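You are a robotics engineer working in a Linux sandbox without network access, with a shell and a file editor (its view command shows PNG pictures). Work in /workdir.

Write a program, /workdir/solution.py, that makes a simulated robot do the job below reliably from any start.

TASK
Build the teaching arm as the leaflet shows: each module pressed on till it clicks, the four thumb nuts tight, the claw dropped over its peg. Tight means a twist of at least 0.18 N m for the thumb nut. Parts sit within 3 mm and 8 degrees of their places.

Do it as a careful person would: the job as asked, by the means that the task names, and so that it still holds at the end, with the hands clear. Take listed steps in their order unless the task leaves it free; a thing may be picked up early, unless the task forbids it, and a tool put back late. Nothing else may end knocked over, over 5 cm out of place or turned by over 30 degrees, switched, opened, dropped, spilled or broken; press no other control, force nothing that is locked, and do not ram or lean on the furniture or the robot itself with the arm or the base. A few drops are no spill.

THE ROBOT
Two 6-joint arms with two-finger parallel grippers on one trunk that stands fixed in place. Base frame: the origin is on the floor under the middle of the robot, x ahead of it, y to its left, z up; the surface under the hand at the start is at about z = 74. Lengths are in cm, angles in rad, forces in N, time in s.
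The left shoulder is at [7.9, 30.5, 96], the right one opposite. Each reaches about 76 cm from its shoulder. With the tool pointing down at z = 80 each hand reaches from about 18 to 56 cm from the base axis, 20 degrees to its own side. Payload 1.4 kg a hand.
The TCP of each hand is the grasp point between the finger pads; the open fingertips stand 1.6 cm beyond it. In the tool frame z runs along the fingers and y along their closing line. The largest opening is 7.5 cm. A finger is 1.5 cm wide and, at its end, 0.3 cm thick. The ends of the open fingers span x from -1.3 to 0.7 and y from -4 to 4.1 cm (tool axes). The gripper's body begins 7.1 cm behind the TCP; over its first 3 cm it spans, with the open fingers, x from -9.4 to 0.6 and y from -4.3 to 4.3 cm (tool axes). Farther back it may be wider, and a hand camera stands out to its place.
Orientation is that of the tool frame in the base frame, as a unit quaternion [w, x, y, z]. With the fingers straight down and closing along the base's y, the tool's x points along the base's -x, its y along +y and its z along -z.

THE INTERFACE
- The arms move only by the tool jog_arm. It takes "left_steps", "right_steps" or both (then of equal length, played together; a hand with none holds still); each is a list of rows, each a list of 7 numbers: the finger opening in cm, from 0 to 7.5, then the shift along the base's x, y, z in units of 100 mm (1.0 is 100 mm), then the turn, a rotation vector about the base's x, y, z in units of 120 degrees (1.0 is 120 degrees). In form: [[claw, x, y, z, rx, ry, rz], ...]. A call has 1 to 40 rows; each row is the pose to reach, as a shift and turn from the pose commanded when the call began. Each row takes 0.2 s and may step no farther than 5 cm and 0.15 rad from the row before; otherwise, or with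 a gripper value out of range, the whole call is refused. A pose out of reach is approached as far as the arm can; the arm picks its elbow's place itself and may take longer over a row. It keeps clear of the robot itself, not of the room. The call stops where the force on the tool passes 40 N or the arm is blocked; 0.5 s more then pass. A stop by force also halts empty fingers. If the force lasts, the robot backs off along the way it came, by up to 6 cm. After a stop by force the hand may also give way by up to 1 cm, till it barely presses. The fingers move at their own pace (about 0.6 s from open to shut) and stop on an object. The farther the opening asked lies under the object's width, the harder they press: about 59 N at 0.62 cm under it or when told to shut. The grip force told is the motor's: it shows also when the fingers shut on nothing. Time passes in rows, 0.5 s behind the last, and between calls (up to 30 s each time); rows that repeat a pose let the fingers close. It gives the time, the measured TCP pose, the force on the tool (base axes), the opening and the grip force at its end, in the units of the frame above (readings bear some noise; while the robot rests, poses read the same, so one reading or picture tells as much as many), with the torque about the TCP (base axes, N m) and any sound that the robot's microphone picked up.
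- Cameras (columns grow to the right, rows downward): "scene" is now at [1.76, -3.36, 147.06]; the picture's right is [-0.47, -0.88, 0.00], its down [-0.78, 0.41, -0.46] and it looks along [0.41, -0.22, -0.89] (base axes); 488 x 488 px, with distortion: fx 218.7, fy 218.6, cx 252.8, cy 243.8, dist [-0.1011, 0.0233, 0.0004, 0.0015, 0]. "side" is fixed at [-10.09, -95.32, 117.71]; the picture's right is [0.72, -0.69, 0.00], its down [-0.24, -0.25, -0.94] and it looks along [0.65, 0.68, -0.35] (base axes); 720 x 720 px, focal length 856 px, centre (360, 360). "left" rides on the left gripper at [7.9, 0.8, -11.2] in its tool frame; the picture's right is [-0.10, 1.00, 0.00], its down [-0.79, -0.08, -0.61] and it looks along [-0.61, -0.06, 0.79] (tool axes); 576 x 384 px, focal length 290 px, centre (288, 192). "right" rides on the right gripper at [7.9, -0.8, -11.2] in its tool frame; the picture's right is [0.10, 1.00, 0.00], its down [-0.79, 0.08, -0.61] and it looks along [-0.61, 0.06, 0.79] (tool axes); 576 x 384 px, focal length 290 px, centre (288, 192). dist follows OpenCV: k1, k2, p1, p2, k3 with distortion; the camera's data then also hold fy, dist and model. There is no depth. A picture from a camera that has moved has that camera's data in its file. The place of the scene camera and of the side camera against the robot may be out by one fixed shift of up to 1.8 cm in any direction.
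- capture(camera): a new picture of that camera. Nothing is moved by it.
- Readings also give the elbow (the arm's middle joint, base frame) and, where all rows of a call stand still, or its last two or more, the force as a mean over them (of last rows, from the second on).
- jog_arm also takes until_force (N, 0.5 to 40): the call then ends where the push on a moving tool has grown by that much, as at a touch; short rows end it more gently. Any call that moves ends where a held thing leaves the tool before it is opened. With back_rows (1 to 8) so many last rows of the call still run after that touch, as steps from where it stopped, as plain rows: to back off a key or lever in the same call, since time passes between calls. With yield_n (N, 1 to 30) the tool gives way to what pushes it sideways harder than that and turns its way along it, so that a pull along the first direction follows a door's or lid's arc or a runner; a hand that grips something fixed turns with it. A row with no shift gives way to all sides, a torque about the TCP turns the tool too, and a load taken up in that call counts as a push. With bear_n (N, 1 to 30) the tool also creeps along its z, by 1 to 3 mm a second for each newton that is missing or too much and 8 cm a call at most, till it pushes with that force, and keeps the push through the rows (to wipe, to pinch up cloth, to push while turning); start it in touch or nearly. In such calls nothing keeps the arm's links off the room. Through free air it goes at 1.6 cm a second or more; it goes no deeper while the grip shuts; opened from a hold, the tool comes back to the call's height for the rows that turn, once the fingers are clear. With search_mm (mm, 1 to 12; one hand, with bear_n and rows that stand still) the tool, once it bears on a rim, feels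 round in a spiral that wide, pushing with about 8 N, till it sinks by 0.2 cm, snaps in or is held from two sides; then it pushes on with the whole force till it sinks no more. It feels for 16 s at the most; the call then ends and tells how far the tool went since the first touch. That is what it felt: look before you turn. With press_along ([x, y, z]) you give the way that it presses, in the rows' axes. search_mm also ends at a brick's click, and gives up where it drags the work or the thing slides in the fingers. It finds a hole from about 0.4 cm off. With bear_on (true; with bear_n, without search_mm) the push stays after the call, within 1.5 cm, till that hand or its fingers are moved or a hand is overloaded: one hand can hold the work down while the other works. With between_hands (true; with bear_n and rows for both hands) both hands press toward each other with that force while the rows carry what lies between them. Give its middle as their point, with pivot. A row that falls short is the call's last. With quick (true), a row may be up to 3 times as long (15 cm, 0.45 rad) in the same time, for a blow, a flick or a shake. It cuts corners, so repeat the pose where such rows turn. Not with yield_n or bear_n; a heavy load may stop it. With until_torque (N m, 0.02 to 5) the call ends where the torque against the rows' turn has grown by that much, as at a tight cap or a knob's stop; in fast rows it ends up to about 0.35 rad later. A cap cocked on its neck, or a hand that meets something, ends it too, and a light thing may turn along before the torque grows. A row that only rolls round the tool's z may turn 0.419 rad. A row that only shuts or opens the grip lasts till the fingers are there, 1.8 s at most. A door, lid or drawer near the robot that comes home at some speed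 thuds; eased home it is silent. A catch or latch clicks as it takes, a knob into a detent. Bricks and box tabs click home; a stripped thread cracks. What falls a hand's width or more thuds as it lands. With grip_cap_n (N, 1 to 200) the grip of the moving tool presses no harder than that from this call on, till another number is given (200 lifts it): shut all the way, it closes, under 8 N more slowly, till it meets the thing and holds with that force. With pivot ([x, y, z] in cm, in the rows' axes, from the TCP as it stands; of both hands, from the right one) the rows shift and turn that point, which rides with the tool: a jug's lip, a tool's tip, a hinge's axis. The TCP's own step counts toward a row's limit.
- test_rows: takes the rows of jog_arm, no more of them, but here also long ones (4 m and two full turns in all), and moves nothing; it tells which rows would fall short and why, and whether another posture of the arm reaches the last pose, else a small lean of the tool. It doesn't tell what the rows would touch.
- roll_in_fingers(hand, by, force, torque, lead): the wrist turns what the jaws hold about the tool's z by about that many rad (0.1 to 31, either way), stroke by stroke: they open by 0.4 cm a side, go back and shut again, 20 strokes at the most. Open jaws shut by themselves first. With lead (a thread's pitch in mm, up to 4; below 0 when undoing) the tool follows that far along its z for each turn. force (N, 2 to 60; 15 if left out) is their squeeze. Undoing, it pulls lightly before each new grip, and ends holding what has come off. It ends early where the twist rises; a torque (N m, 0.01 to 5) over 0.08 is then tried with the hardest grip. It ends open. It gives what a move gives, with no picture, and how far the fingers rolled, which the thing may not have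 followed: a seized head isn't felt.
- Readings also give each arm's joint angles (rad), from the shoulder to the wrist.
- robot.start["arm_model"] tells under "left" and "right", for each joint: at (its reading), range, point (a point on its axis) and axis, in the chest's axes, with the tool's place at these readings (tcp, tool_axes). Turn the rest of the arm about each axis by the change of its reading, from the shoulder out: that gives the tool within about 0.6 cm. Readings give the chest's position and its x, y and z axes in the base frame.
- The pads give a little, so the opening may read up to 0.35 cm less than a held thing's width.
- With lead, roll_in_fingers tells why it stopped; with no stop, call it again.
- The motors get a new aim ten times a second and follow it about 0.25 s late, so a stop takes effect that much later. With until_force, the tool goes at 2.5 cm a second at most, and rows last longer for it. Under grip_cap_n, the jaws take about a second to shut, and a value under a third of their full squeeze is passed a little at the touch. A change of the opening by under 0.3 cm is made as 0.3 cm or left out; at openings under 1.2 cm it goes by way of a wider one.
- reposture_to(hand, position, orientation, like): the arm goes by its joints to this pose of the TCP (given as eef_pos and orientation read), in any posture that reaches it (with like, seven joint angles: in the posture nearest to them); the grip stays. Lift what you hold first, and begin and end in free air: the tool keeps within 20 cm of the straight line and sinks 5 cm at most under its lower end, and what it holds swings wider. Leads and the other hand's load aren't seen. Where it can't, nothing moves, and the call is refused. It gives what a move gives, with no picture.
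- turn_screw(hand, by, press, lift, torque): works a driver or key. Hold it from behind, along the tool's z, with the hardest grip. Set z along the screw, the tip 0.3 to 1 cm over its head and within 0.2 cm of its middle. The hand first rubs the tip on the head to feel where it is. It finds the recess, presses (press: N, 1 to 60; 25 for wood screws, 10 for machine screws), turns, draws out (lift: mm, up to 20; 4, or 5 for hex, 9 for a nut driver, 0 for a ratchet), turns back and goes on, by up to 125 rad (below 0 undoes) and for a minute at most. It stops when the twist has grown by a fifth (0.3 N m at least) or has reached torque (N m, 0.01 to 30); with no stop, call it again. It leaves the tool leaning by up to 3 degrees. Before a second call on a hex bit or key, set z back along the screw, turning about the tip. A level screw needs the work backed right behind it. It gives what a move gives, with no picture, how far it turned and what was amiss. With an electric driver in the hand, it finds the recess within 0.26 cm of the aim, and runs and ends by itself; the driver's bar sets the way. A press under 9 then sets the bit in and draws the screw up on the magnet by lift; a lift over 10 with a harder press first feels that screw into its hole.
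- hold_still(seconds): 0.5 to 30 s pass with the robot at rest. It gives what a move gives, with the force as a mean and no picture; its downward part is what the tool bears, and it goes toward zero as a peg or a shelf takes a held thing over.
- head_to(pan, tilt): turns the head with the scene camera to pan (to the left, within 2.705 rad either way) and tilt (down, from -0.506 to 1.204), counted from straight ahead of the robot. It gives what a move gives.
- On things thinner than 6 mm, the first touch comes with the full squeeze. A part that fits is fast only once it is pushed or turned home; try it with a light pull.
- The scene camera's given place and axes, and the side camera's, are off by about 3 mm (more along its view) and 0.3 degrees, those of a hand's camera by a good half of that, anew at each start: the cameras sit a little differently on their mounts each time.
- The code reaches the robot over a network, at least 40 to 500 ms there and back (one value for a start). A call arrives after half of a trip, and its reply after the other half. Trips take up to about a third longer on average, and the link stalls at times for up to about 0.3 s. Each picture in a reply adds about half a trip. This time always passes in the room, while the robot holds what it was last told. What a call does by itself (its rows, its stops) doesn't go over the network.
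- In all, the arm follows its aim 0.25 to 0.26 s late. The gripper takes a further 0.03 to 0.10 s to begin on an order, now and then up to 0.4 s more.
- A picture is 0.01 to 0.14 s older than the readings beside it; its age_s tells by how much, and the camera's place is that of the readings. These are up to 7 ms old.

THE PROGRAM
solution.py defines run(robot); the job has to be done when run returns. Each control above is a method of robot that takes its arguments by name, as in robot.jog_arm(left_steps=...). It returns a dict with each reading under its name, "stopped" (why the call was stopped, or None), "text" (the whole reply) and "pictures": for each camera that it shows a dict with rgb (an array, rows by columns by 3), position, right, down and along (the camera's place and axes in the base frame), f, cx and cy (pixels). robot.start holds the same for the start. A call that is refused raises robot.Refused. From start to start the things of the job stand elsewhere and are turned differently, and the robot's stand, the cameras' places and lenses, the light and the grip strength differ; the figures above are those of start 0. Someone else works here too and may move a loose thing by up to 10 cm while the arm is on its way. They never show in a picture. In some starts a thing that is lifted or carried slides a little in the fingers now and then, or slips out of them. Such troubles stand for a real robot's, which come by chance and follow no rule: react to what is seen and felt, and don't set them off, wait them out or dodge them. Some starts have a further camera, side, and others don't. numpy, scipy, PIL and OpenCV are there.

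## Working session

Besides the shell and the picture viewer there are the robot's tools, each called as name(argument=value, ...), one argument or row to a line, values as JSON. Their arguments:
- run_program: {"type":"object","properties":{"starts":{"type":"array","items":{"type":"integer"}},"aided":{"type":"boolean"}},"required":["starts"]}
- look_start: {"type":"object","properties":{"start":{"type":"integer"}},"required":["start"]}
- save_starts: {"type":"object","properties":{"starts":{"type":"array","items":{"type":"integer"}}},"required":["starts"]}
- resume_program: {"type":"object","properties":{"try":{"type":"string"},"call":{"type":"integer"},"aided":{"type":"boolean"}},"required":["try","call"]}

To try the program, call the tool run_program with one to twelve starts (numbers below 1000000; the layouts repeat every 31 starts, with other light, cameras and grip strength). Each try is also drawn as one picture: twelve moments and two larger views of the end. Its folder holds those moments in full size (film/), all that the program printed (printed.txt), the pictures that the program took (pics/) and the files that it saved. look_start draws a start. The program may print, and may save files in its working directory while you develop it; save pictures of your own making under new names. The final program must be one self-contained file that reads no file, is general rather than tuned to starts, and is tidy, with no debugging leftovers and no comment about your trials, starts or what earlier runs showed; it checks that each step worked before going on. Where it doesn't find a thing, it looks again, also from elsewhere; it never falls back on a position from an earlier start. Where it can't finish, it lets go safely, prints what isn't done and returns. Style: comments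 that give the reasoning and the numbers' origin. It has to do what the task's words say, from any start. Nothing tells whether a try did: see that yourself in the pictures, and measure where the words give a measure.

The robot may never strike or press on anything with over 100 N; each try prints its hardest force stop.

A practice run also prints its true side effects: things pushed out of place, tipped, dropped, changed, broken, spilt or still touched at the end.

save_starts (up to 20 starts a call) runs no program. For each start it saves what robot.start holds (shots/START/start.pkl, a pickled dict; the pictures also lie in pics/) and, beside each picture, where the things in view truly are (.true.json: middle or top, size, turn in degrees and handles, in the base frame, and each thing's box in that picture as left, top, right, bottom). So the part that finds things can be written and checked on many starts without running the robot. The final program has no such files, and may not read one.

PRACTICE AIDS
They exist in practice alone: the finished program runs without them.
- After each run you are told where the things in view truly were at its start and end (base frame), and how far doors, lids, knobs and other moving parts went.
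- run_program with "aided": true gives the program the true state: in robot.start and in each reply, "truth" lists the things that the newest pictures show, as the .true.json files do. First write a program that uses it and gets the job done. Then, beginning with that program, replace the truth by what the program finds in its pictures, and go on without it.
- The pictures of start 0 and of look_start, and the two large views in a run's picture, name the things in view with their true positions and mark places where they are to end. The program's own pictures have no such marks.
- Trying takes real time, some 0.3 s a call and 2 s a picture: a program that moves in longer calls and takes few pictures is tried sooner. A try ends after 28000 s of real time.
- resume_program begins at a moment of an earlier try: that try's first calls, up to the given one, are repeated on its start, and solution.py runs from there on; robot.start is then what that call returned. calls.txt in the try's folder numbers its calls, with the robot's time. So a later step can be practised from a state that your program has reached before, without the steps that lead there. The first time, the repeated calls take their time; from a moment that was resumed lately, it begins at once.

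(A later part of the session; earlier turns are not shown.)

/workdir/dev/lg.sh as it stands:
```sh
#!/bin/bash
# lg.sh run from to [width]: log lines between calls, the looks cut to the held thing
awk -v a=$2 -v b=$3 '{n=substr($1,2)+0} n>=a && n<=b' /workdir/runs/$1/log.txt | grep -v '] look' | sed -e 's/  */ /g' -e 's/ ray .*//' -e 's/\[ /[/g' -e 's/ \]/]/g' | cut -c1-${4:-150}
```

run_program(
  starts=[62,63,65,69,71,72,78,79,85,1023,1033,1049],
)

```text
start 62: the program ran to its end; ended at 1220 s after 714 calls; force stops 0; side effects: none; picture: runs/026_start62/film.png
truly, at the start (base frame, cm): arm base middle [47.9, -25.8, 77.2], turned -97.0 degrees; battery pack middle [45.4, -44.8, 74.9], turned -82.0 degrees; spacer middle [45.3, 14.5, 76.7], turned -83.0 degrees; spacer middle [45.9, 9.5, 76.7], turned -83.0 degrees; spacer middle [46.6, 4.6, 76.7], turned -83.0 degrees; spacer middle [47.2, -0.4, 76.7], turned -83.0 degrees; deck plate middle [61.6, -2.5, 75.7], turned -96.0 degrees; claw middle [61.9, -56.5, 75.1], turned -112.0 degrees; control board middle [39.5, -56.1, 75.2], turned -87.0 degrees; radio module middle [49.6, -68.2, 75.0], turned -79.0 degrees; base servo middle [36.7, -22.4, 76.6], turned -101.0 degrees; thumb nut middle [39.8, 13.8, 75.4], turned -83.0 degrees; thumb nut middle [40.4, 8.9, 75.4], turned -83.0 degrees; thumb nut middle [41.0, 3.9, 75.4], turned -83.0 degrees; thumb nut middle [41.6, -1.1, 75.4], turned -83.0 degrees; turret disc middle [60.8, -33.8, 75.1], turned -111.0 degrees
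truly, at the end (base frame, cm): arm base middle [48.0, -25.7, 77.2], turned -99.0 degrees; battery pack middle [43.3, -31.9, 76.3], turned -99.0 degrees; spacer middle [44.5, -25.4, 77.3], turned -129.0 degrees; spacer middle [45.8, -16.5, 77.3], turned -114.0 degrees; spacer middle [51.5, -26.5, 77.3], turned -113.0 degrees; spacer middle [52.9, -17.6, 77.3], turned -99.0 degrees; deck plate middle [48.7, -21.5, 79.5], turned -99.0 degrees; claw middle [47.0, -31.2, 94.7], turned -100.0 degrees; control board middle [50.0, -32.8, 76.6], turned -99.0 degrees; radio module middle [49.7, -34.2, 78.1], turned -100.0 degrees; base servo middle [48.7, -21.5, 78.1], turned -98.0 degrees; thumb nut middle [44.4, -25.4, 80.4], turned -118.0 degrees; thumb nut middle [45.8, -16.5, 80.4], turned -105.0 degrees; thumb nut middle [51.5, -26.5, 80.4], turned -117.0 degrees; thumb nut middle [52.9, -17.6, 80.4], turned -100.0 degrees; turret disc middle [48.7, -21.5, 81.0], turned -101.0 degrees
radio: it lies elsewhere than thought
nut 1: stopped in row 14 (right hand): the held thing left the tool; the commanded pose is now the measured one
nut 2: stopped in row 14 (right hand): the held thing left the tool; the commanded pose is now the measured one
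nut 2: stopped in row 7 (right hand): the held thing left the tool; the commanded pose is now the measured one
nut 3: stopped in row 1 (right hand): the held thing left the tool; the commanded pose is now the measured one
nut 4: stopped in row 1 (right hand): the held thing left the tool; the commanded pose is now the measured one
nut 4: stopped in row 8 (right hand): the held thing left the tool; the commanded pose is now the measured one
disc: it lies elsewhere than thought
disc: it lies elsewhere than thought
The teaching arm is built.

start 63: the program ran to its end; ended at 1489 s after 742 calls; force stops 0; side effects: none; picture: runs/026_start63/film.png
truly, at the start (base frame, cm): arm base middle [51.8, -12.6, 77.2], turned -80.0 degrees; battery pack middle [44.2, -31.9, 74.9], turned -84.0 degrees; spacer middle [51.6, 29.0, 76.7], turned -95.0 degrees; spacer middle [51.1, 24.1, 76.7], turned -95.0 degrees; spacer middle [50.6, 19.1, 76.7], turned -95.0 degrees; spacer middle [50.2, 14.1, 76.7], turned -95.0 degrees; deck plate middle [72.3, 11.4, 75.7], turned -119.0 degrees; claw middle [68.5, -45.8, 75.1], turned -79.0 degrees; control board middle [49.6, -32.8, 75.2], turned -87.0 degrees; radio module middle [41.3, -46.8, 75.0], turned -68.0 degrees; base servo middle [60.5, 8.6, 76.6], turned -76.0 degrees; thumb nut middle [46.0, 29.6, 75.4], turned -95.0 degrees; thumb nut middle [45.5, 24.6, 75.4], turned -95.0 degrees; thumb nut middle [45.1, 19.6, 75.4], turned -95.0 degrees; thumb nut middle [44.6, 14.6, 75.4], turned -95.0 degrees; turret disc middle [60.6, -29.0, 75.1], turned -90.0 degrees
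truly, at the end (base frame, cm): arm base middle [51.6, -12.5, 77.2], turned -80.0 degrees; battery pack middle [49.0, -19.8, 76.3], turned -80.0 degrees; spacer middle [48.1, -13.5, 77.3], turned -140.0 degrees; spacer middle [46.6, -4.6, 77.3], turned -125.0 degrees; spacer middle [55.2, -12.2, 77.3], turned -125.0 degrees; spacer middle [53.7, -3.3, 77.3], turned -110.0 degrees; deck plate middle [50.9, -8.4, 79.5], turned -80.0 degrees; claw middle [52.6, -18.1, 94.7], turned -80.0 degrees; control board middle [55.7, -18.7, 76.6], turned -80.0 degrees; radio module middle [56.0, -20.0, 78.1], turned -80.0 degrees; base servo middle [50.9, -8.4, 78.1], turned -80.0 degrees; thumb nut middle [48.1, -13.4, 80.4], turned -135.0 degrees; thumb nut middle [46.5, -4.6, 80.4], turned -133.0 degrees; thumb nut middle [55.2, -12.2, 80.4], turned -133.0 degrees; thumb nut middle [53.6, -3.3, 80.4], turned -125.0 degrees; turret disc middle [50.9, -8.4, 81.0], turned -79.0 degrees
The teaching arm is built.

start 65: the program ran to its end; ended at 1238 s after 713 calls; force stops 0; side effects: none; picture: runs/026_start65/film.png
truly, at the start (base frame, cm): arm base middle [51.2, -6.2, 77.2], turned -93.0 degrees; battery pack middle [40.7, -25.5, 74.9], turned -50.0 degrees; spacer middle [50.9, 37.5, 76.7], turned -84.0 degrees; spacer middle [51.4, 32.5, 76.7], turned -84.0 degrees; spacer middle [51.9, 27.6, 76.7], turned -84.0 degrees; spacer middle [52.4, 22.6, 76.7], turned -84.0 degrees; deck plate middle [61.2, 15.5, 75.7], turned -91.0 degrees; claw middle [70.0, -38.2, 75.1], turned -61.0 degrees; control board middle [36.3, -35.5, 75.2], turned -70.0 degrees; radio module middle [42.8, -38.2, 75.0], turned -94.0 degrees; base servo middle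 [48.3, 10.0, 76.6], turned -112.0 degrees; thumb nut middle [45.3, 37.0, 75.4], turned -84.0 degrees; thumb nut middle [45.8, 32.0, 75.4], turned -84.0 degrees; thumb nut middle [46.3, 27.0, 75.4], turned -84.0 degrees; thumb nut middle [46.8, 22.0, 75.4], turned -84.0 degrees; turret disc middle [54.2, -26.1, 75.1], turned -77.0 degrees
truly, at the end (base frame, cm): arm base middle [51.1, -6.1, 77.2], turned -92.0 degrees; battery pack middle [47.1, -12.7, 76.3], turned -92.0 degrees; spacer middle [47.5, -6.2, 77.3], turned -137.0 degrees; spacer middle [47.9, 2.8, 77.3], turned -123.0 degrees; spacer middle [54.7, -6.6, 77.3], turned -107.0 degrees; spacer middle [55.2, 2.5, 77.3], turned -108.0 degrees; deck plate middle [51.3, -1.9, 79.5], turned -93.0 degrees; claw middle [51.0, -11.7, 94.7], turned -92.0 degrees; control board middle [53.8, -13.0, 76.6], turned -92.0 degrees; radio module middle [53.8, -14.4, 78.1], turned -93.0 degrees; base servo middle [51.3, -1.9, 78.1], turned -92.0 degrees; thumb nut middle [47.5, -6.2, 80.4], turned -133.0 degrees; thumb nut middle [47.9, 2.8, 80.4], turned -117.0 degrees; thumb nut middle [54.7, -6.5, 80.4], turned -113.0 degrees; thumb nut middle [55.1, 2.5, 80.4], turned -99.0 degrees; turret disc middle [51.3, -1.9, 81.0], turned -92.0 degrees
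nut 3: stopped in row 14 (left hand): the held thing left the tool; the commanded pose is now the measured one
The teaching arm is built.

start 69: the program ran to its end; ended at 1417 s after 731 calls; force stops 0; side effects: none; picture: runs/026_start69/film.png
truly, at the start (base frame, cm): arm base middle [48.5, -6.5, 77.2], turned -98.0 degrees; battery pack middle [41.5, -25.1, 74.9], turned -75.0 degrees; spacer middle [51.4, 33.4, 76.7], turned -90.0 degrees; spacer middle [51.3, 28.4, 76.7], turned -90.0 degrees; spacer middle [51.3, 23.4, 76.7], turned -90.0 degrees; spacer middle [51.3, 18.4, 76.7], turned -90.0 degrees; deck plate middle [60.7, 15.4, 75.7], turned -91.0 degrees; claw middle [74.5, -35.5, 75.1], turned -101.0 degrees; control board middle [46.4, -33.5, 75.2], turned -89.0 degrees; radio module middle [52.3, -40.0, 75.0], turned -103.0 degrees; base servo middle [47.9, 10.5, 76.6], turned -101.0 degrees; thumb nut middle [45.8, 33.5, 75.4], turned -90.0 degrees; thumb nut middle [45.7, 28.5, 75.4], turned -90.0 degrees; thumb nut middle [45.7, 23.5, 75.4], turned -90.0 degrees; thumb nut middle [45.7, 18.5, 75.4], turned -90.0 degrees; turret disc middle [55.5, -23.5, 75.1], turned -74.0 degrees
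truly, at the end (base frame, cm): arm base middle [48.5, -6.4, 77.2], turned -98.0 degrees; battery pack middle [43.8, -12.5, 76.3], turned -98.0 degrees; spacer middle [44.9, -6.1, 77.3], turned -126.0 degrees; spacer middle [46.2, 2.8, 77.3], turned -129.0 degrees; spacer middle [52.0, -7.2, 77.3], turned -113.0 degrees; spacer middle [53.3, 1.7, 77.3], turned -98.0 degrees; deck plate middle [49.1, -2.2, 79.5], turned -98.0 degrees; claw middle [47.6, -11.9, 94.7], turned -98.0 degrees; control board middle [50.5, -13.5, 76.6], turned -98.0 degrees; radio module middle [50.3, -14.9, 78.1], turned -98.0 degrees; base servo middle [49.1, -2.2, 78.1], turned -98.0 degrees; thumb nut middle [44.9, -6.2, 80.4], turned -133.0 degrees; thumb nut middle [46.1, 2.8, 80.4], turned -118.0 degrees; thumb nut middle [52.0, -7.2, 80.4], turned -102.0 degrees; thumb nut middle [53.3, 1.8, 80.4], turned -102.0 degrees; turret disc middle [49.1, -2.2, 81.0], turned -98.0 degrees
nut 1: stopped in row 10 (left hand): the held thing left the tool; the commanded pose is now the measured one
The teaching arm is built.

start 71: the program ran to its end; ended at 1526 s after 783 calls; force stops 0; side effects: none; picture: runs/026_start71/film.png
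truly, at the start (base frame, cm): arm base middle [51.3, -7.3, 77.2], turned -108.0 degrees; battery pack middle [43.9, -25.6, 74.9], turned -84.0 degrees; spacer middle [47.7, 33.8, 76.7], turned -78.0 degrees; spacer middle [48.8, 28.9, 76.7], turned -78.0 degrees; spacer middle [49.9, 24.0, 76.7], turned -78.0 degrees; spacer middle [51.0, 19.1, 76.7], turned -78.0 degrees; deck plate middle [62.0, 16.2, 75.7], turned -88.0 degrees; claw middle [69.3, -39.8, 75.1], turned -75.0 degrees; control board middle [46.6, -35.9, 75.2], turned -75.0 degrees; radio module middle [45.4, -42.2, 75.0], turned -60.0 degrees; base servo middle [43.2, 11.1, 76.6], turned -64.0 degrees; thumb nut middle [42.3, 32.6, 75.4], turned -78.0 degrees; thumb nut middle [43.3, 27.7, 75.4], turned -78.0 degrees; thumb nut middle [44.4, 22.8, 75.4], turned -78.0 degrees; thumb nut middle [45.5, 17.9, 75.4], turned -78.0 degrees; turret disc middle [55.1, -25.0, 75.1], turned -101.0 degrees
truly, at the end (base frame, cm): arm base middle [51.3, -7.1, 77.2], turned -108.0 degrees; battery pack middle [45.7, -12.5, 76.3], turned -108.0 degrees; spacer middle [47.8, -6.4, 77.3], turned -123.0 degrees; spacer middle [50.5, 2.2, 77.3], turned -108.0 degrees; spacer middle [54.6, -8.5, 77.3], turned -108.0 degrees; spacer middle [57.4, 0.0, 77.3], turned -93.0 degrees; deck plate middle [52.5, -3.2, 79.5], turned -108.0 degrees; claw middle [49.6, -12.5, 94.7], turned -108.0 degrees; control board middle [52.1, -14.5, 76.6], turned -108.0 degrees; radio module middle [51.7, -15.9, 78.1], turned -107.0 degrees; base servo middle [52.6, -3.1, 78.1], turned -108.0 degrees; thumb nut middle [47.8, -6.3, 80.4], turned -120.0 degrees; thumb nut middle [50.5, 2.2, 80.4], turned -99.0 degrees; thumb nut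 middle [54.6, -8.5, 80.4], turned -100.0 degrees; thumb nut middle [57.4, 0.1, 80.4], turned -106.0 degrees; turret disc middle [52.6, -3.1, 81.0], turned -108.0 degrees
forearm: the forearm is not where it was
The teaching arm is built.

start 72: the program ran to its end; ended at 1385 s after 731 calls; force stops 0; side effects: none; picture: runs/026_start72/film.png
truly, at the start (base frame, cm): arm base middle [50.5, -4.2, 77.2], turned -89.0 degrees; battery pack middle [42.6, -25.1, 74.9], turned -45.0 degrees; spacer middle [47.2, 36.4, 76.7], turned -84.0 degrees; spacer middle [47.8, 31.5, 76.7], turned -84.0 degrees; spacer middle [48.3, 26.5, 76.7], turned -84.0 degrees; spacer middle [48.9, 21.5, 76.7], turned -84.0 degrees; deck plate middle [59.1, 15.5, 75.7], turned -88.0 degrees; claw middle [62.7, -33.1, 75.1], turned -70.0 degrees; control board middle [47.4, -34.6, 75.2], turned -94.0 degrees; radio module middle [51.1, -42.0, 75.0], turned -60.0 degrees; base servo middle [41.5, 10.9, 76.6], turned -85.0 degrees; thumb nut middle [41.6, 35.8, 75.4], turned -84.0 degrees; thumb nut middle [42.2, 30.8, 75.4], turned -84.0 degrees; thumb nut middle [42.7, 25.9, 75.4], turned -84.0 degrees; thumb nut middle [43.3, 20.9, 75.4], turned -84.0 degrees; turret disc middle [51.6, -22.2, 75.1], turned -124.0 degrees
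truly, at the end (base frame, cm): arm base middle [45.9, -3.3, 77.2], turned -102.0 degrees; battery pack middle [40.7, -9.1, 76.3], turned -102.0 degrees; spacer middle [42.3, -2.9, 77.3], turned -148.0 degrees; spacer middle [44.2, 6.0, 77.3], turned -132.0 degrees; spacer middle [49.3, -4.4, 77.3], turned -115.0 degrees; spacer middle [51.3, 4.4, 77.3], turned -117.0 degrees; deck plate middle [46.8, 0.7, 79.5], turned -102.0 degrees; claw middle [44.5, -8.8, 94.7], turned -103.0 degrees; control board middle [47.4, -10.6, 76.6], turned -102.0 degrees; radio module middle [47.1, -12.0, 78.1], turned -102.0 degrees; base servo middle [46.8, 0.8, 78.1], turned -102.0 degrees; thumb nut middle [42.3, -2.9, 80.4], turned -141.0 degrees; thumb nut middle [44.2, 5.9, 80.4], turned -122.0 degrees; thumb nut middle [49.3, -4.4, 80.4], turned -122.0 degrees; thumb nut middle [51.2, 4.4, 80.4], turned -113.0 degrees; turret disc middle [46.8, 0.8, 81.0], turned -104.0 degrees
nut 3: stopped in row 14 (left hand): the held thing left the tool; the commanded pose is now the measured one
nut 3: stopped in row 14 (left hand): the held thing left the tool; the commanded pose is now the measured one
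nut 3: stopped in row 9 (left hand): the held thing left the tool; the commanded pose is now the measured one
nut 3: stopped in row 13 (left hand): the held thing left the tool; the commanded pose is now the measured one
nut 4: the base is not where it was
nut 4: stopped in row 14 (right hand): the held thing left the tool; the commanded pose is now the measured one
forearm: it lies elsewhere than thought
forearm: the fingers met something 3.8 cm wide
The teaching arm is built.

start 78: the program ran to its end; ended at 1521 s after 822 calls; force stops 0; side effects: none; picture: runs/026_start78/film.png
truly, at the start (base frame, cm): arm base middle [58.8, -0.5, 77.2], turned -90.0 degrees; battery pack middle [44.0, -9.1, 74.9], turned -94.0 degrees; spacer middle [53.9, 36.6, 76.7], turned -113.0 degrees; spacer middle [52.0, 32.0, 76.7], turned -113.0 degrees; spacer middle [50.0, 27.4, 76.7], turned -113.0 degrees; spacer middle [48.1, 22.8, 76.7], turned -113.0 degrees; deck plate middle [64.0, 22.2, 75.7], turned -87.0 degrees; claw middle [68.1, -32.1, 75.1], turned -105.0 degrees; control board middle [37.6, -22.0, 75.2], turned -135.0 degrees; radio module middle [52.7, -40.8, 75.0], turned -65.0 degrees; base servo middle [41.3, 13.9, 76.6], turned -82.0 degrees; thumb nut middle [48.8, 38.8, 75.4], turned -113.0 degrees; thumb nut middle [46.8, 34.2, 75.4], turned -113.0 degrees; thumb nut middle [44.9, 29.6, 75.4], turned -113.0 degrees; thumb nut middle [42.9, 25.0, 75.4], turned -113.0 degrees; turret disc middle [54.7, -18.9, 75.1], turned -70.0 degrees
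truly, at the end (base frame, cm): arm base middle [58.6, -0.4, 77.2], turned -90.0 degrees; battery pack middle [54.9, -7.1, 76.3], turned -90.0 degrees; spacer middle [55.0, -0.7, 77.3], turned -150.0 degrees; spacer middle [55.0, 8.4, 77.3], turned -151.0 degrees; spacer middle [62.2, -0.7, 77.3], turned -135.0 degrees; spacer middle [62.2, 8.4, 77.3], turned -120.0 degrees; deck plate middle [58.6, 3.8, 79.5], turned -91.0 degrees; claw middle [58.7, -6.0, 94.7], turned -90.0 degrees; control board middle [61.6, -7.2, 76.6], turned -90.0 degrees; radio module middle [61.6, -8.6, 78.1], turned -90.0 degrees; base servo middle [58.6, 3.8, 78.1], turned -90.0 degrees; thumb nut middle [55.0, -0.7, 80.4], turned -139.0 degrees; thumb nut middle [55.0, 8.3, 80.4], turned -141.0 degrees; thumb nut middle [62.2, -0.7, 80.4], turned -121.0 degrees; thumb nut middle [62.2, 8.3, 80.4], turned -123.0 degrees; turret disc middle [58.6, 3.8, 81.0], turned -87.0 degrees
forearm: the fingers met something 3.8 cm wide
The teaching arm is built.

start 79: the program ran to its end; ended at 1321 s after 677 calls; force stops 0; side effects: none; picture: runs/026_start79/film.png
truly, at the start (base frame, cm): arm base middle [55.6, -2.7, 77.2], turned -87.0 degrees; battery pack middle [41.6, -12.6, 74.9], turned -53.0 degrees; spacer middle [49.2, 40.5, 76.7], turned -85.0 degrees; spacer middle [49.6, 35.5, 76.7], turned -85.0 degrees; spacer middle [50.0, 30.5, 76.7], turned -85.0 degrees; spacer middle [50.4, 25.5, 76.7], turned -85.0 degrees; deck plate middle [60.5, 18.9, 75.7], turned -107.0 degrees; claw middle [67.5, -33.3, 75.1], turned -86.0 degrees; control board middle [47.0, -21.0, 75.2], turned -69.0 degrees; radio module middle [44.1, -27.2, 75.0], turned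 -116.0 degrees; base servo middle [45.1, 8.4, 76.6], turned -83.0 degrees; thumb nut middle [43.6, 40.0, 75.4], turned -85.0 degrees; thumb nut middle [44.0, 35.1, 75.4], turned -85.0 degrees; thumb nut middle [44.4, 30.1, 75.4], turned -85.0 degrees; thumb nut middle [44.8, 25.1, 75.4], turned -85.0 degrees; turret disc middle [57.3, -19.6, 75.1], turned -98.0 degrees
truly, at the end (base frame, cm): arm base middle [55.6, -2.6, 77.2], turned -87.0 degrees; battery pack middle [52.2, -9.7, 76.3], turned -87.0 degrees; spacer middle [52.0, -3.2, 77.3], turned -147.0 degrees; spacer middle [51.6, 5.8, 77.3], turned -118.0 degrees; spacer middle [59.2, -2.8, 77.3], turned -116.0 degrees; spacer middle [58.8, 6.2, 77.3], turned -102.0 degrees; deck plate middle [55.3, 1.5, 79.5], turned -87.0 degrees; claw middle [67.5, -33.3, 75.1], turned -86.0 degrees; control board middle [58.9, -9.3, 76.6], turned -87.0 degrees; radio module middle [59.0, -10.7, 78.1], turned -88.0 degrees; base servo middle [55.4, 1.5, 78.1], turned -87.0 degrees; thumb nut middle [52.0, -3.1, 80.4], turned -146.0 degrees; thumb nut middle [51.6, 5.9, 80.4], turned -106.0 degrees; thumb nut middle [59.2, -2.8, 80.4], turned -126.0 degrees; thumb nut middle [58.8, 6.2, 80.4], turned -91.0 degrees; turret disc middle [55.4, 1.5, 81.0], turned -90.0 degrees
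head: stopped in row 37 (left hand): the held thing left the tool; the commanded pose is now the measured one
head: the head is not where it was
head: the head is not where it was
head: the head is not where it was
head: there is no clear way
Not done: head, claw

start 85: the program ran to its end; ended at 1367 s after 783 calls; force stops 0; side effects: none; picture: runs/026_start85/film.png
truly, at the start (base frame, cm): arm base middle [58.3, -4.3, 77.2], turned -92.0 degrees; battery pack middle [43.6, -19.8, 74.9], turned -81.0 degrees; spacer middle [55.6, 35.7, 76.7], turned -94.0 degrees; spacer middle [55.3, 30.7, 76.7], turned -94.0 degrees; spacer middle [54.9, 25.7, 76.7], turned -94.0 degrees; spacer middle [54.5, 20.7, 76.7], turned -94.0 degrees; deck plate middle [71.8, 17.6, 75.7], turned -85.0 degrees; claw middle [65.7, -40.1, 75.1], turned -109.0 degrees; control board middle [41.9, -29.7, 75.2], turned -58.0 degrees; radio module middle [49.8, -44.0, 75.0], turned -79.0 degrees; base servo middle [47.3, 4.5, 76.6], turned -110.0 degrees; thumb nut middle [50.0, 36.1, 75.4], turned -94.0 degrees; thumb nut middle [49.7, 31.1, 75.4], turned -94.0 degrees; thumb nut middle [49.3, 26.1, 75.4], turned -94.0 degrees; thumb nut middle [49.0, 21.1, 75.4], turned -94.0 degrees; turret disc middle [59.5, -25.7, 75.1], turned -68.0 degrees
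truly, at the end (base frame, cm): arm base middle [58.1, -4.1, 77.2], turned -92.0 degrees; battery pack middle [54.2, -10.8, 76.3], turned -92.0 degrees; spacer middle [54.5, -4.3, 77.3], turned -121.0 degrees; spacer middle [54.8, 4.7, 77.3], turned -125.0 degrees; spacer middle [61.7, -4.5, 77.3], turned -142.0 degrees; spacer middle [62.0, 4.5, 77.3], turned -107.0 degrees; deck plate middle [58.2, 0.1, 79.5], turned -92.0 degrees; claw middle [57.6, -9.7, 94.7], turned -93.0 degrees; control board middle [60.9, -11.0, 76.6], turned -91.0 degrees; radio module middle [60.9, -12.4, 78.1], turned -91.0 degrees; base servo middle [58.2, 0.1, 78.1], turned -91.0 degrees; thumb nut middle [54.5, -4.3, 80.4], turned -159.0 degrees; thumb nut middle [54.8, 4.7, 80.4], turned -112.0 degrees; thumb nut middle [61.7, -4.5, 80.4], turned -109.0 degrees; thumb nut middle [61.9, 4.5, 80.4], turned -99.0 degrees; turret disc middle [58.2, 0.1, 81.0], turned -92.0 degrees
battery: it lies elsewhere than thought
nut 3: stopped in row 10 (left hand): the held thing left the tool; the commanded pose is now the measured one
nut 3: stopped in row 9 (left hand): the held thing left the tool; the commanded pose is now the measured one
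disc: it lies elsewhere than thought
disc: it lies elsewhere than thought
disc: it lies elsewhere than thought
The teaching arm is built.

start 1023: the program ran to its end; ended at 167 s after 80 calls; force stops 0; side effects: none; picture: runs/026_start1023/film.png
truly, at the start (base frame, cm): arm base middle [47.9, -25.8, 77.2], turned -97.0 degrees; battery pack middle [45.4, -44.8, 74.9], turned -81.0 degrees; spacer middle [45.3, 14.5, 76.7], turned -83.0 degrees; spacer middle [45.9, 9.6, 76.7], turned -83.0 degrees; spacer middle [46.6, 4.6, 76.7], turned -83.0 degrees; spacer middle [47.2, -0.4, 76.7], turned -83.0 degrees; deck plate middle [61.6, -2.4, 75.7], turned -96.0 degrees; claw middle [61.9, -56.5, 75.1], turned -112.0 degrees; control board middle [39.5, -56.0, 75.2], turned -87.0 degrees; radio module middle [49.6, -68.2, 75.0], turned -79.0 degrees; base servo middle [36.7, -22.4, 76.6], turned -101.0 degrees; thumb nut middle [39.8, 13.8, 75.4], turned -83.0 degrees; thumb nut middle [40.4, 8.9, 75.4], turned -83.0 degrees; thumb nut middle [41.0, 3.9, 75.4], turned -83.0 degrees; thumb nut middle [41.6, -1.0, 75.4], turned -83.0 degrees; turret disc middle [60.8, -33.8, 75.1], turned -111.0 degrees
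truly, at the end (base frame, cm): arm base middle [47.9, -25.8, 77.2], turned -97.0 degrees; battery pack middle [45.4, -44.8, 74.9], turned -81.0 degrees; spacer middle [45.3, 14.5, 76.7], turned -82.0 degrees; spacer middle [45.9, 9.6, 76.7], turned -83.0 degrees; spacer middle [46.5, 4.7, 76.7], turned -83.0 degrees; spacer middle [47.1, -0.3, 76.7], turned -82.0 degrees; deck plate middle [61.6, -2.4, 75.7], turned -96.0 degrees; claw middle [61.9, -56.5, 75.1], turned -112.0 degrees; control board middle [39.5, -56.0, 75.2], turned -87.0 degrees; radio module middle [49.6, -68.2, 75.0], turned -79.0 degrees; base servo middle [32.2, -25.9, 76.6], turned -121.0 degrees; thumb nut middle [39.7, 13.8, 75.4], turned -83.0 degrees; thumb nut middle [40.3, 8.9, 75.4], turned -82.0 degrees; thumb nut middle [41.0, 3.9, 75.4], turned -83.0 degrees; thumb nut middle [41.7, -1.1, 75.4], turned -81.0 degrees; turret disc middle [60.8, -33.8, 75.1], turned -111.0 degrees
Not done: board, battery, servo, radio, spacer 1, spacer 2, spacer 3, spacer 4, deck, nut 1, nut 2, nut 3, nut 4, disc, shoulder, upper, elbow, forearm, head, claw

start 1033: the program ran to its end; ended at 107 s after 53 calls; force stops 0; side effects: none; picture: runs/026_start1033/film.png
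truly, at the start (base frame, cm): arm base middle [50.5, -4.2, 77.2], turned -89.0 degrees; battery pack middle [42.6, -25.1, 74.9], turned -45.0 degrees; spacer middle [47.2, 36.4, 76.7], turned -84.0 degrees; spacer middle [47.8, 31.5, 76.7], turned -84.0 degrees; spacer middle [48.3, 26.5, 76.7], turned -84.0 degrees; spacer middle [48.9, 21.5, 76.7], turned -84.0 degrees; deck plate middle [59.1, 15.5, 75.7], turned -88.0 degrees; claw middle [62.7, -33.1, 75.1], turned -70.0 degrees; control board middle [47.4, -34.6, 75.2], turned -94.0 degrees; radio module middle [51.1, -42.0, 75.0], turned -60.0 degrees; base servo middle [41.5, 10.9, 76.6], turned -85.0 degrees; thumb nut middle [41.6, 35.8, 75.4], turned -84.0 degrees; thumb nut middle [42.2, 30.8, 75.4], turned -84.0 degrees; thumb nut middle [42.7, 25.9, 75.4], turned -84.0 degrees; thumb nut middle [43.3, 20.9, 75.4], turned -84.0 degrees; turret disc middle [51.6, -22.2, 75.1], turned -124.0 degrees
truly, at the end (base frame, cm): arm base middle [50.5, -4.2, 77.2], turned -89.0 degrees; battery pack middle [42.6, -25.1, 74.9], turned -45.0 degrees; spacer middle [47.2, 36.4, 76.7], turned -84.0 degrees; spacer middle [47.8, 31.5, 76.7], turned -84.0 degrees; spacer middle [48.3, 26.5, 76.7], turned -84.0 degrees; spacer middle [48.9, 21.5, 76.7], turned -84.0 degrees; deck plate middle [59.1, 15.5, 75.7], turned -88.0 degrees; claw middle [62.7, -33.1, 75.1], turned -70.0 degrees; control board middle [47.4, -34.6, 75.2], turned -94.0 degrees; radio module middle [51.1, -42.0, 75.0], turned -60.0 degrees; base servo middle [41.5, 10.9, 76.6], turned -85.0 degrees; thumb nut middle [41.6, 35.8, 75.4], turned -84.0 degrees; thumb nut middle [42.2, 30.8, 75.4], turned -84.0 degrees; thumb nut middle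 [42.7, 25.9, 75.4], turned -84.0 degrees; thumb nut middle [43.3, 20.9, 75.4], turned -84.0 degrees; turret disc middle [51.6, -22.2, 75.1], turned -124.0 degrees
EXC AttributeError("'NoneType' object has no attribute 'arm'")

start 1049: the program ran to its end; ended at 164 s after 83 calls; force stops 0; side effects: none; picture: runs/026_start1049/film.png
truly, at the start (base frame, cm): arm base middle [52.0, -6.3, 77.2], turned -84.0 degrees; battery pack middle [39.9, -26.8, 74.9], turned -69.0 degrees; spacer middle [47.7, 34.3, 76.7], turned -94.0 degrees; spacer middle [47.3, 29.3, 76.7], turned -94.0 degrees; spacer middle [46.9, 24.3, 76.7], turned -94.0 degrees; spacer middle [46.5, 19.4, 76.7], turned -94.0 degrees; deck plate middle [58.2, 15.5, 75.7], turned -103.0 degrees; claw middle [72.5, -35.1, 75.1], turned -128.0 degrees; control board middle [46.0, -29.2, 75.2], turned -90.0 degrees; radio module middle [47.3, -39.8, 75.0], turned -91.0 degrees; base servo middle [48.3, 12.0, 76.6], turned -82.0 degrees; thumb nut middle [42.1, 34.7, 75.4], turned -94.0 degrees; thumb nut middle [41.7, 29.8, 75.4], turned -94.0 degrees; thumb nut middle [41.3, 24.8, 75.4], turned -94.0 degrees; thumb nut middle [40.9, 19.8, 75.4], turned -94.0 degrees; turret disc middle [53.0, -26.1, 75.1], turned -114.0 degrees
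truly, at the end (base frame, cm): 
EXC AttributeError("'NoneType' object has no attribute 'arm'")
```

View /workdir/runs/026_start63/film.png

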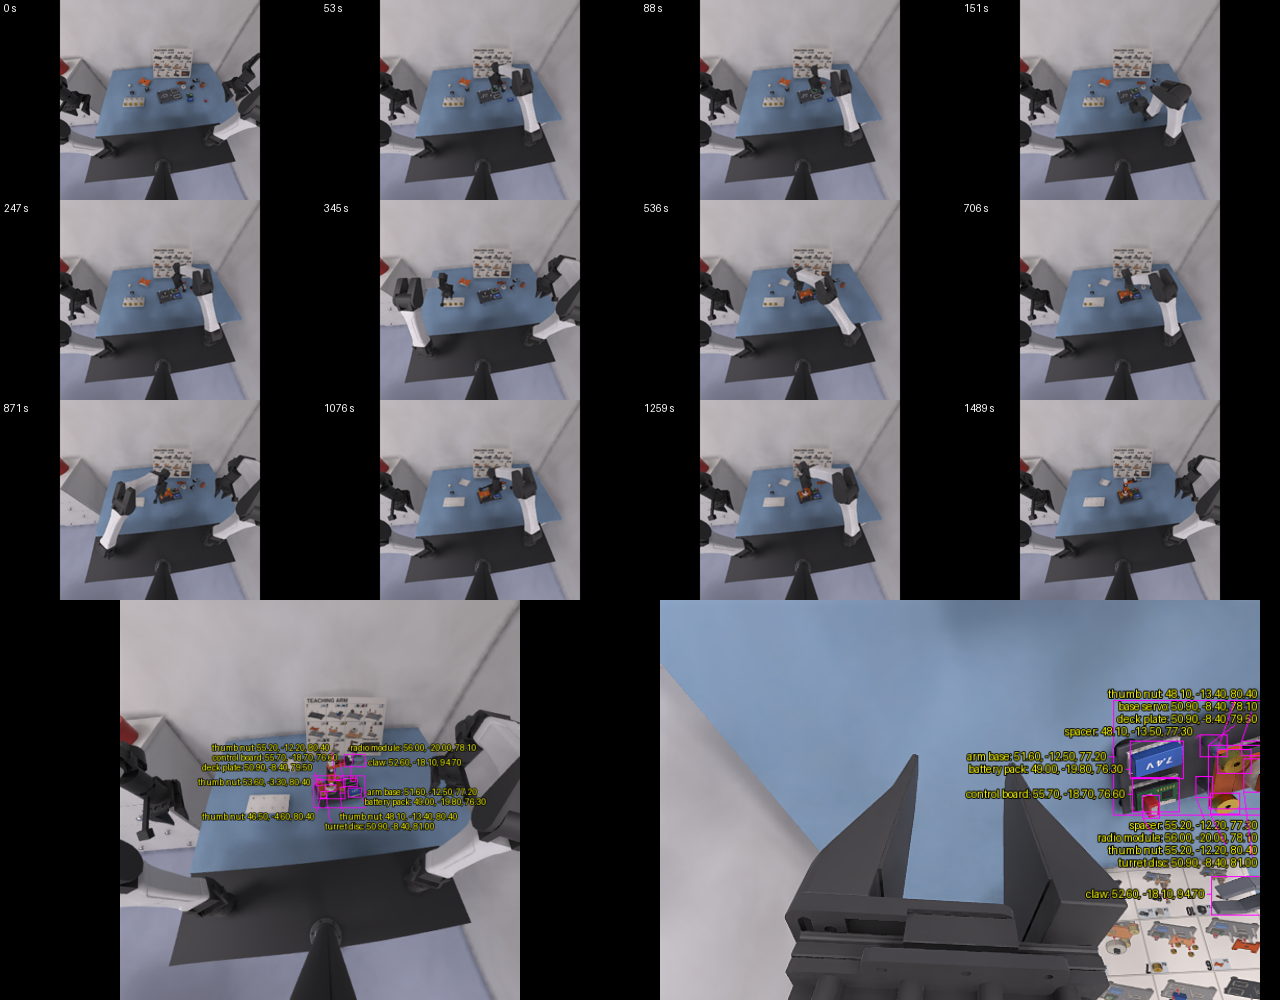

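```bash
cd /workdir/dev; for s in 62 63 65 69 71 72 78 79 85; do echo "== $s $(tail -1 ../runs/026_start$s/log.txt)"; grep -h "strokes" ../runs/026_start$s/log.txt | cut -c1-70 | tr '\n' ';' | sed 's/===== strokes//g'; echo; done; grep -B14 -m1 "left the tool" ../runs/026_start72/log.txt | grep -v '] look' | cut -c1-200
```

```text
== 62 [714 1220s] real 2260 cpu 98
[208 308s]  nut 1 right tilt 10 sweep 200 secs 99;[248 398s]  nut 1 right tilt 10 sweep 200 secs 99;[282 448s]  nut 2 right tilt 5 sweep 200 secs 99;[326 541s]  nut 2 right tilt 5 sweep 200 secs 99;[336 558s]  nut 2 right tilt 5 sweep 200 secs 99;[380 619s]  nut 3 right tilt 5 sweep 200 secs 99;[422 711s]  nut 3 right tilt 5 sweep 200 secs 99;[480 795s]  nut 4 right tilt 5 sweep 200 secs 99;[522 889s]  nut 4 right tilt 5 sweep 200 secs 99;[535 910s]  nut 4 right tilt 5 sweep 200 secs 99;
== 63 [742 1488s] real 2618 cpu 103
[286 519s]  nut 1 right tilt 25 sweep 110 secs 151;[379 710s]  nut 2 right tilt 15 sweep 120 secs 129;[461 884s]  nut 3 right tilt 5 sweep 200 secs 99;[528 1036s]  nut 4 right tilt 5 sweep 200 secs 99;
== 65 [713 1238s] real 2481 cpu 92
[222 333s]  nut 1 left tilt 25 sweep 90 secs 169;[325 526s]  nut 2 right tilt 20 sweep 100 secs 152;[422 715s]  nut 3 left tilt 10 sweep 200 secs 99;[460 805s]  nut 3 left tilt 10 sweep 200 secs 99;[490 854s]  nut 4 right tilt 5 sweep 200 secs 99;
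== 69 [731 1417s] real 2561 cpu 101
[256 424s]  nut 1 left tilt 25 sweep 90 secs 169;[339 616s]  nut 1 left tilt 30 sweep 110 secs 157;[385 699s]  nut 2 right tilt 15 sweep 140 secs 118;[463 864s]  nut 3 left tilt 10 sweep 200 secs 99;[526 1000s]  nut 4 right tilt 5 sweep 200 secs 99;
== 71 [783 1526s] real 2919 cpu 117
[245 415s]  nut 1 right tilt 35 sweep 90 secs 181;[354 644s]  nut 2 right tilt 20 sweep 135 secs 129;[433 819s]  nut 3 left tilt 20 sweep 125 secs 134;[518 997s]  nut 4 right tilt 5 sweep 200 secs 99;
== 72 [731 1384s] real 2648 cpu 103
[220 362s]  nut 1 left tilt 25 sweep 100 secs 159;[314 546s]  nut 2 right tilt 25 sweep 110 secs 151;[408 745s]  nut 3 left tilt 5 sweep 200 secs 99;[448 841s]  nut 3 left tilt 5 sweep 200 secs 99;[456 859s]  nut 3 left tilt 5 sweep 200 secs 99;[466 878s]  nut 3 left tilt 5 sweep 200 secs 99;[474 893s]  nut 3 left tilt 5 sweep 200 secs 99;[516 961s]  nut 4 right tilt 5 sweep 200 secs 99;[564 1090s]  nut 4 right tilt 5 sweep 200 secs 99;[574 1108s]  nut 4 right tilt 5 sweep 200 secs 99;
== 78 [822 1521s] real 3046 cpu 109
[215 346s]  nut 1 left tilt 40 sweep 70 secs 213;[335 573s]  nut 2 right tilt 45 sweep 70 secs 218;[458 829s]  nut 3 left tilt 25 sweep 100 secs 159;[563 1029s]  nut 4 right tilt 30 sweep 90 secs 175;
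== 79 [677 1321s] real 2664 cpu 102
[216 345s]  nut 1 left tilt 40 sweep 100 secs 176;[309 536s]  nut 2 right tilt 40 sweep 90 secs 185;[410 759s]  nut 3 left tilt 20 sweep 125 secs 134;[493 921s]  nut 4 right tilt 20 sweep 110 secs 144;
== 85 [783 1367s] real 3021 cpu 107
[207 316s]  nut 1 left tilt 45 sweep 80 secs 202;[319 530s]  nut 2 right tilt 40 sweep 80 secs 198;[430 745s]  nut 3 left tilt 25 sweep 90 secs 169;[507 897s]  nut 3 left tilt 25 sweep 90 secs 169;[515 912s]  nut 3 left tilt 25 sweep 90 secs 169;[548 958s]  nut 4 right tilt 25 sweep 120 secs 144;
[434 803s]   nut 0.28 F [ 3.  -2.1 -1.9] off (-0.07 0.01 -0.08|0.0 0.3 0.1) base [50.78 -4.83] -88.9 offset [-0.2   0.32 -0.66  1.    0.18 -0.23]
[435 807s]   turned tq [-0.06 -0.01  0.07] grip 24.4 2.45 F [ 7.7 -4.1  0.1] off (-0.09 -0.20 0.00|0.3 -0.3 1.0)
[437 811s]   nut 0.23 F [ 5.4 -3.2 -0.8] off (-0.09 0.04 -0.07|0.0 0.3 0.2) base [50.77 -4.83] -88.8 offset [-0.24  0.36 -0.77  0.98  0.16 -0.23]
[438 815s]   turned tq [-0.16 -0.14  0.05] grip 19.6 2.42 F [ 6.6 -3.5 -0.2] off (-0.04 -0.16 -0.02|0.5 -0.1 0.7)
[440 818s]   nut 0.17 F [ 6.9 -4.6 -1. ] off (0.13 -0.06 -0.11|-0.3 -0.0 -0.3) base [50.78 -4.82] -88.8 offset [-0.25  0.47 -0.99  0.98  0.17 -0.15]
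[441 823s]   turned tq [-0.06 -0.24  0.08] grip 24.9 2.48 F [ 6.1 -3.   0.2] off (-0.11 -0.21 0.06|0.3 0.2 0.8)
[443 826s]   nut 0.12 F [ 2.1 -1.4 -1.5] off (0.19 -0.13 -0.08|0.1 0.1 0.1) base [50.75 -4.82] -88.9 offset [-0.32  0.46 -1.03  1.22  0.1  -0.41]
[444 830s]   turned tq [-0.11 -0.03  0.1 ] grip 23.4 2.42 F [ 7.9 -3.3  0.6] off (-0.10 -0.18 -0.02|0.1 0.1 0.8)
[446 834s]   nut 0.07 F [ 7.4 -3.5 -0.3] off (-0.22 0.09 -0.05|0.1 0.3 -0.2) base [50.76 -4.82] -88.7 offset [-0.28  0.15 -0.48  0.96  0.15 -0.29]
[447 838s]    HEARD None stopped in row 14 (left hand): the held thing left the tool; the commanded pose is now the measured one
```

```bash
cd /workdir/dev; ./lg.sh 026_start72 446 600 210 | grep -v "SETBACK.*stopped" | sed 's/; the commanded.*//; s/ offset.*//' | head -120
```

```text
[446 834s] nut 0.07 F [7.4 -3.5 -0.3] off (-0.22 0.09 -0.05|0.1 0.3 -0.2) base [50.76 -4.82] -88.7
[447 838s] HEARD None stopped in row 14 (left hand): the held thing left the tool
[448 841s] ===== strokes nut 3 left tilt 5 sweep 200 secs 99
[450 846s] nut 0.05 F [-0.6 0.9 0.3] off (-0.67 -0.02 4.59|-0.4 0.2 -0.7) base [50.66 -4.8] -89.3
[454 852s] nut 0.02 F [1.1 -1.3 -1.7] off (-0.10 0.10 -0.08|0.3 -0.5 0.4) base [50.68 -4.84] -89.0
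[455 857s] HEARD None stopped in row 14 (left hand): the held thing left the tool
[456 859s] ===== strokes nut 3 left tilt 5 sweep 200 secs 99
[458 864s] nut 0.01 F [-3.8 2.9 0.1] off (-0.53 -0.14 4.77|-0.7 -0.5 -0.6) base [50.64 -4.79] -89.3
[462 870s] nut 0.01 F [7.3 -4.2 -0.1] off (0.41 -0.22 0.07|0.1 -0.5 0.3) base [50.67 -4.8] -89.1
[464 872s] nut 0.01 F [7.3 -4.1 -0.5] off (0.17 -0.02 0.08|0.2 -0.2 0.5) base [50.62 -4.88] -89.2
[465 875s] HEARD None stopped in row 9 (left hand): the held thing left the tool
[466 878s] ===== strokes nut 3 left tilt 5 sweep 200 secs 99
[468 880s] nut 0.01 F [7.5 -5.2 -0.1] off (-0.65 0.09 4.28|-0.1 0.8 -0.1) base [50.62 -4.79] -89.3
[472 886s] nut 0.00 F [6.1 -4. -1.8] off (0.08 0.04 -0.09|0.4 -0.3 0.4) base [50.65 -4.82] -89.1
[473 890s] HEARD None stopped in row 13 (left hand): the held thing left the tool
[474 893s] ===== strokes nut 3 left tilt 5 sweep 200 secs 99
[476 897s] nut 0.00 F [4.8 -3.3 0.3] off (-0.80 0.10 4.34|-0.1 0.3 -0.2) base [50.61 -4.77] -89.3
[480 904s] nut 0.00 F [6. -3.1 -1.4] off (-0.13 0.18 -0.08|0.6 -0.2 0.3) base [50.66 -4.79] -89.1
[481 908s] turned tq [-0.05 -0.03 0.32] grip 24.6 2.45 F [5.4 -3.3 2.5] off (-0.26 -0.52 0.12|-0.9 0.6 2.3)
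[483 910s] nut 0.01 F [8.4 -5.5 -0.7] off (-0.42 0.29 -0.08|0.8 0.9 -0.3) base [50.59 -4.8] -89.2
[485 912s] nut 0.02 F [-6.3 2.9 0.] off (0.47 -0.28 0.32|-0.5 -1.0 -0.0) base [50.58 -4.77] -89.2
[487 914s] nut 0.02 F [2.2 -2.6 1.4] off (0.10 -0.09 0.05|-0.2 -0.2 -0.0) base [50.57 -4.77] -89.3
[488 916s] turned tq [0.13 -0.07 0.15] grip 28.9 2.42 F [-1.5 0.3 -0.2] off (-0.45 0.02 -0.29|0.2 1.3 0.6)
[491 919s] prove 40 [0. 0.15 0.3 0.35 0.41] 29.2
[493 922s] nut 0.02 F [5.4 -3.9 -0.7] off (-0.61 0.25 2.91|0.5 1.4 1.9) base [50.59 -4.79] -89.4
[493 922s] ===== nut 4 left 90 20 cost 0.2 4.9 3.9
[495 929s] approach (1.71 0.07 -4.51|-0.1 0.5 -0.6) moved (0.00 -0.00 0.00|-0.0 -0.0 -0.0)
[497 931s] approach (0.62 0.30 -2.24|0.2 0.0 0.1) moved (0.00 0.00 0.00|-0.0 -0.0 -0.0)
[498 934s] gripped 2.45 50.7 [-0.4 0.3 1.6] (0.05 -0.08 0.09|0.1 -0.2 -0.2)
[500 936s] lifted (0.02 -0.00 0.03|-0.0 0.1 -0.0) 0.85 2.45
[502 942s] see enter F (0.16 -0.24 2.99|-0.2 0.1 -0.1) F [0.5 -0.2 1.7] aim [0. 0.]
[504 944s] see enter F (-0.24 0.09 1.32|-0.3 0.0 0.4) F [-0.4 -0.4 1.] aim [0. 0.]
[506 947s] see enter T (-0.34 0.01 0.75|0.4 0.2 0.2) F [2.6 -1.4 11.8] aim [0. 0.]
[508 950s] see enter T (-0.32 0.03 0.76|0.8 1.1 -0.0) F [2.8 -2.5 10.6] aim [0. 0.]
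[510 952s] see enter F (-0.01 -0.16 1.10|-0.2 -0.0 -0.1) F [-0.2 -0.7 0.3] aim [0. 0.]
[512 955s] see enter T (-0.03 -0.05 0.66|0.0 -0.2 -0.0) F [1.9 -2.4 8.8] aim [0. 0.]
[514 958s] see catch_thread T (-0.06 -0.02 0.64|0.1 -0.0 -49.1) F [3.8 -2.6 -2.4] aim [0. 0.]
[516 961s] released (0.00 0.01 0.60|0.1 -0.1 0.0) 0.77 clicks 0
[516 961s] ===== strokes nut 4 right tilt 5 sweep 200 secs 99
[519 971s] nut 0.60 F [-5.7 -3.3 -1.6] off (-0.62 -0.63 4.93|-0.3 0.1 0.3) base [50.56 -4.86] -89.3
[523 977s] nut 0.61 F [7.1 5.1 -1.4] off (0.04 -0.17 -0.23|-0.6 1.0 -0.6) base [50.53 -4.78] -89.4
[524 981s] turned tq [0.05 -0.02 0.04] grip 20.1 2.42 F [7.3 5.3 -0.1] off (0.12 -0.15 -0.10|-0.8 1.0 0.7)
[526 985s] nut 0.58 F [6. 4.9 -0.9] off (0.23 0.04 -0.20|-0.2 0.4 -0.3) base [50.53 -4.76] -89.3
[527 990s] turned tq [0.12 -0.19 0.06] grip 25.0 2.48 F [4.7 3.9 -0.3] off (0.15 -0.18 -0.08|-1.0 0.7 0.2)
[529 994s] nut 0.54 F [1.4 0.2 -1.7] off (0.07 -0.18 -0.21|-0.3 0.3 0.0) base [50.53 -4.76] -89.3
[530 998s] turned tq [0.12 -0.22 0.06] grip 24.5 2.48 F [5.9 5.1 -0.2] off (0.14 -0.13 -0.01|-1.3 0.4 0.6)
[532 1002s] nut 0.49 F [4. 1.8 -1.5] off (-0.04 -0.04 -0.12|-0.2 0.0 -0.3) base [50.54 -4.76] -89.3
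[533 1007s] turned tq [0.13 -0.28 0.04] grip 19.9 2.45 F [6.3 4.1 0.7] off (0.16 -0.18 0.02|-1.2 0.4 0.6)
[535 1011s] nut 0.44 F [7.2 4.2 -1.] off (0.04 0.11 -0.13|-0.2 0.2 -0.2) base [50.55 -4.77] -89.3
[536 1016s] turned tq [0.01 -0.06 0.04] grip 24.0 2.45 F [8.7 6.4 0.5] off (0.14 -0.27 -0.00|-1.3 0.4 0.6)
[538 1020s] nut 0.39 F [5.8 3.6 -0.6] off (0.14 0.05 -0.11|-0.4 -0.1 -0.3) base [50.54 -4.75] -89.2
[539 1024s] turned tq [0.03 -0.05 0.05] grip 23.9 2.45 F [6.8 6.1 0.8] off (0.09 -0.20 0.01|-1.0 0.4 0.4)
[541 1028s] nut 0.33 F [6. 4.5 -0.7] off (-0.18 -0.10 0.02|-0.3 0.4 -0.1) base [50.55 -4.76] -89.3
[542 1033s] turned tq [0.06 -0.24 0.05] grip 19.5 2.42 F [5.9 4.1 0.1] off (0.18 -0.25 0.08|-1.2 0.2 0.8)
[544 1037s] nut 0.28 F [7. 3.5 -1.3] off (0.19 0.04 -0.10|-0.1 0.1 -0.2) base [50.55 -4.76] -89.2
[545 1041s] turned tq [0.07 -0.24 0.07] grip 25.1 2.48 F [4.6 4.6 0.1] off (0.14 -0.17 -0.01|-1.0 0.1 0.7)
[547 1045s] nut 0.23 F [7.5 4.9 -1.4] off (0.00 0.00 -0.08|-0.3 0.0 -0.4) base [50.53 -4.75] -89.3
[548 1049s] turned tq [0.1 -0.14 0.07] grip 24.5 2.45 F [5.2 3.8 -0.3] off (0.12 -0.25 0.02|-1.0 -0.0 0.6)
[550 1053s] nut 0.18 F [4.2 3. -0.7] off (0.02 0.02 -0.22|0.0 0.2 -0.1) base [50.54 -4.78] -89.3
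[551 1057s] turned tq [0.08 -0.23 0.05] grip 20.2 2.42 F [4.3 3.9 0.5] off (0.14 -0.22 -0.04|-1.5 0.2 0.3)
[553 1061s] nut 0.12 F [7.1 4.1 -1.7] off (0.26 0.03 -0.00|-0.3 -0.1 -0.0) base [50.53 -4.76] -89.2
[554 1066s] turned tq [-0.01 0.01 0.13] grip 14.5 2.29 F [3.1 6.9 0.3] off (-0.17 0.45 0.15|1.0 1.1 1.1)
[556 1067s] nut 0.03 F [-2.2 -1.4 -0.6] off (-0.75 1.57 0.14|2.0 -1.2 160.8) base [50.57 -4.84] -89.4
[561 1081s] guess base 0.37 [52.72 -6.21 74.] -109
[561 1081s] find base 0.04 (array([52.6, -8.8, 74.]), 0)
[562 1086s] SETBACK nut 4 the base is not where it was | fit:2392 tighten:2376 run:2120 run_down:2105 return_to:2067 see:2047 confirm:1160
[562 1086s] SEEK base [50.58 -4.87 74.]
[564 1090s] guess base 0.8 [45.93 -4.01 74.] -103
[564 1090s] ===== strokes nut 4 right tilt 5 sweep 200 secs 99
[566 1094s] nut 0.02 F [-6.4 -4.5 0.7] off (-0.46 -0.21 4.21|2.7 0.6 1.0) base [45.92 -4.06] -102.8
[570 1100s] nut 0.02 F [5.5 5.7 -1.5] off (-0.52 -0.55 -0.14|-2.3 0.1 -0.5) base [45.97 -3.97] -103.0
[572 1101s] nut 0.02 F [2.5 3.3 -1.9] off (-0.04 0.21 0.13|-0.4 -0.7 0.3) base [46.03 -4.05] -103.1
[573 1106s] HEARD None stopped in row 14 (right hand): the held thing left the tool
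[574 1108s] ===== strokes nut 4 right tilt 5 sweep 200 secs 99
[576 1113s] nut 0.02 F [-6.4 -4.5 -0.6] off (0.02 -0.47 4.67|-0.2 -1.0 0.1) base [45.9 -4.04] -102.9
[580 1119s] nut 0.03 F [5.9 3.5 -1.3] off (-0.43 -0.25 -0.27|-0.8 1.1 -0.2) base [45.95 -3.98] -103.1
[582 1120s] nut 0.03 F [-1.1 0.2 -2.1] off (0.03 0.13 0.02|0.0 0.2 0.5) base [46.01 -4.05] -103.1
[583 1125s] turned tq [0.02 0. 0.2] grip 22.6 2.42 F [3.8 1.4 0.4] off (0.27 -0.36 0.02|-0.7 -0.3 0.8)
[585 1128s] nut 0.02 F [-2.9 -1.7 -1.1] off (0.41 0.24 0.05|0.7 -1.2 -0.4) base [45.97 -4.01] -103.2
[587 1129s] nut 0.02 F [-5.4 -4.7 0.3] off (0.10 0.04 0.12|-0.2 -0.1 -0.1) base [45.93 -4.03] -103.2
[588 1132s] turned tq [0.01 0.16 0.4] grip 31.1 2.45 F [-7.7 -4.7 0.3] off (0.05 -0.45 -0.16|-0.8 0.4 2.4)
[593 1136s] prove 40 [0. 0.4 0.23 0.21 0.22 0.28 0.44] 30.2
[595 1138s] nut 0.01 F [0.6 -1.3 -2.1] off (-0.33 -0.62 3.13|-1.3 0.8 2.5) base [45.91 -4.03] -103.1
[595 1138s] ===== disc right 135 15 cost 0.4 7.5 6.6
[597 1143s] peg -124 -114
[597 1143s] approach (1.19 0.33 -4.90|-0.1 0.5 3.9) moved (-0.00 0.00 -0.00|0.0 0.1 4.2)
[599 1145s] approach (0.48 0.07 -2.14|-0.4 0.4 -1.9) moved (-0.00 0.00 -0.00|-0.0 0.2 2.3)
[600 1148s] gripped 4.96 50.9 [0.9 -0.3 2.9] (0.00 -0.01 0.07|0.1 -0.2 -0.3)
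```

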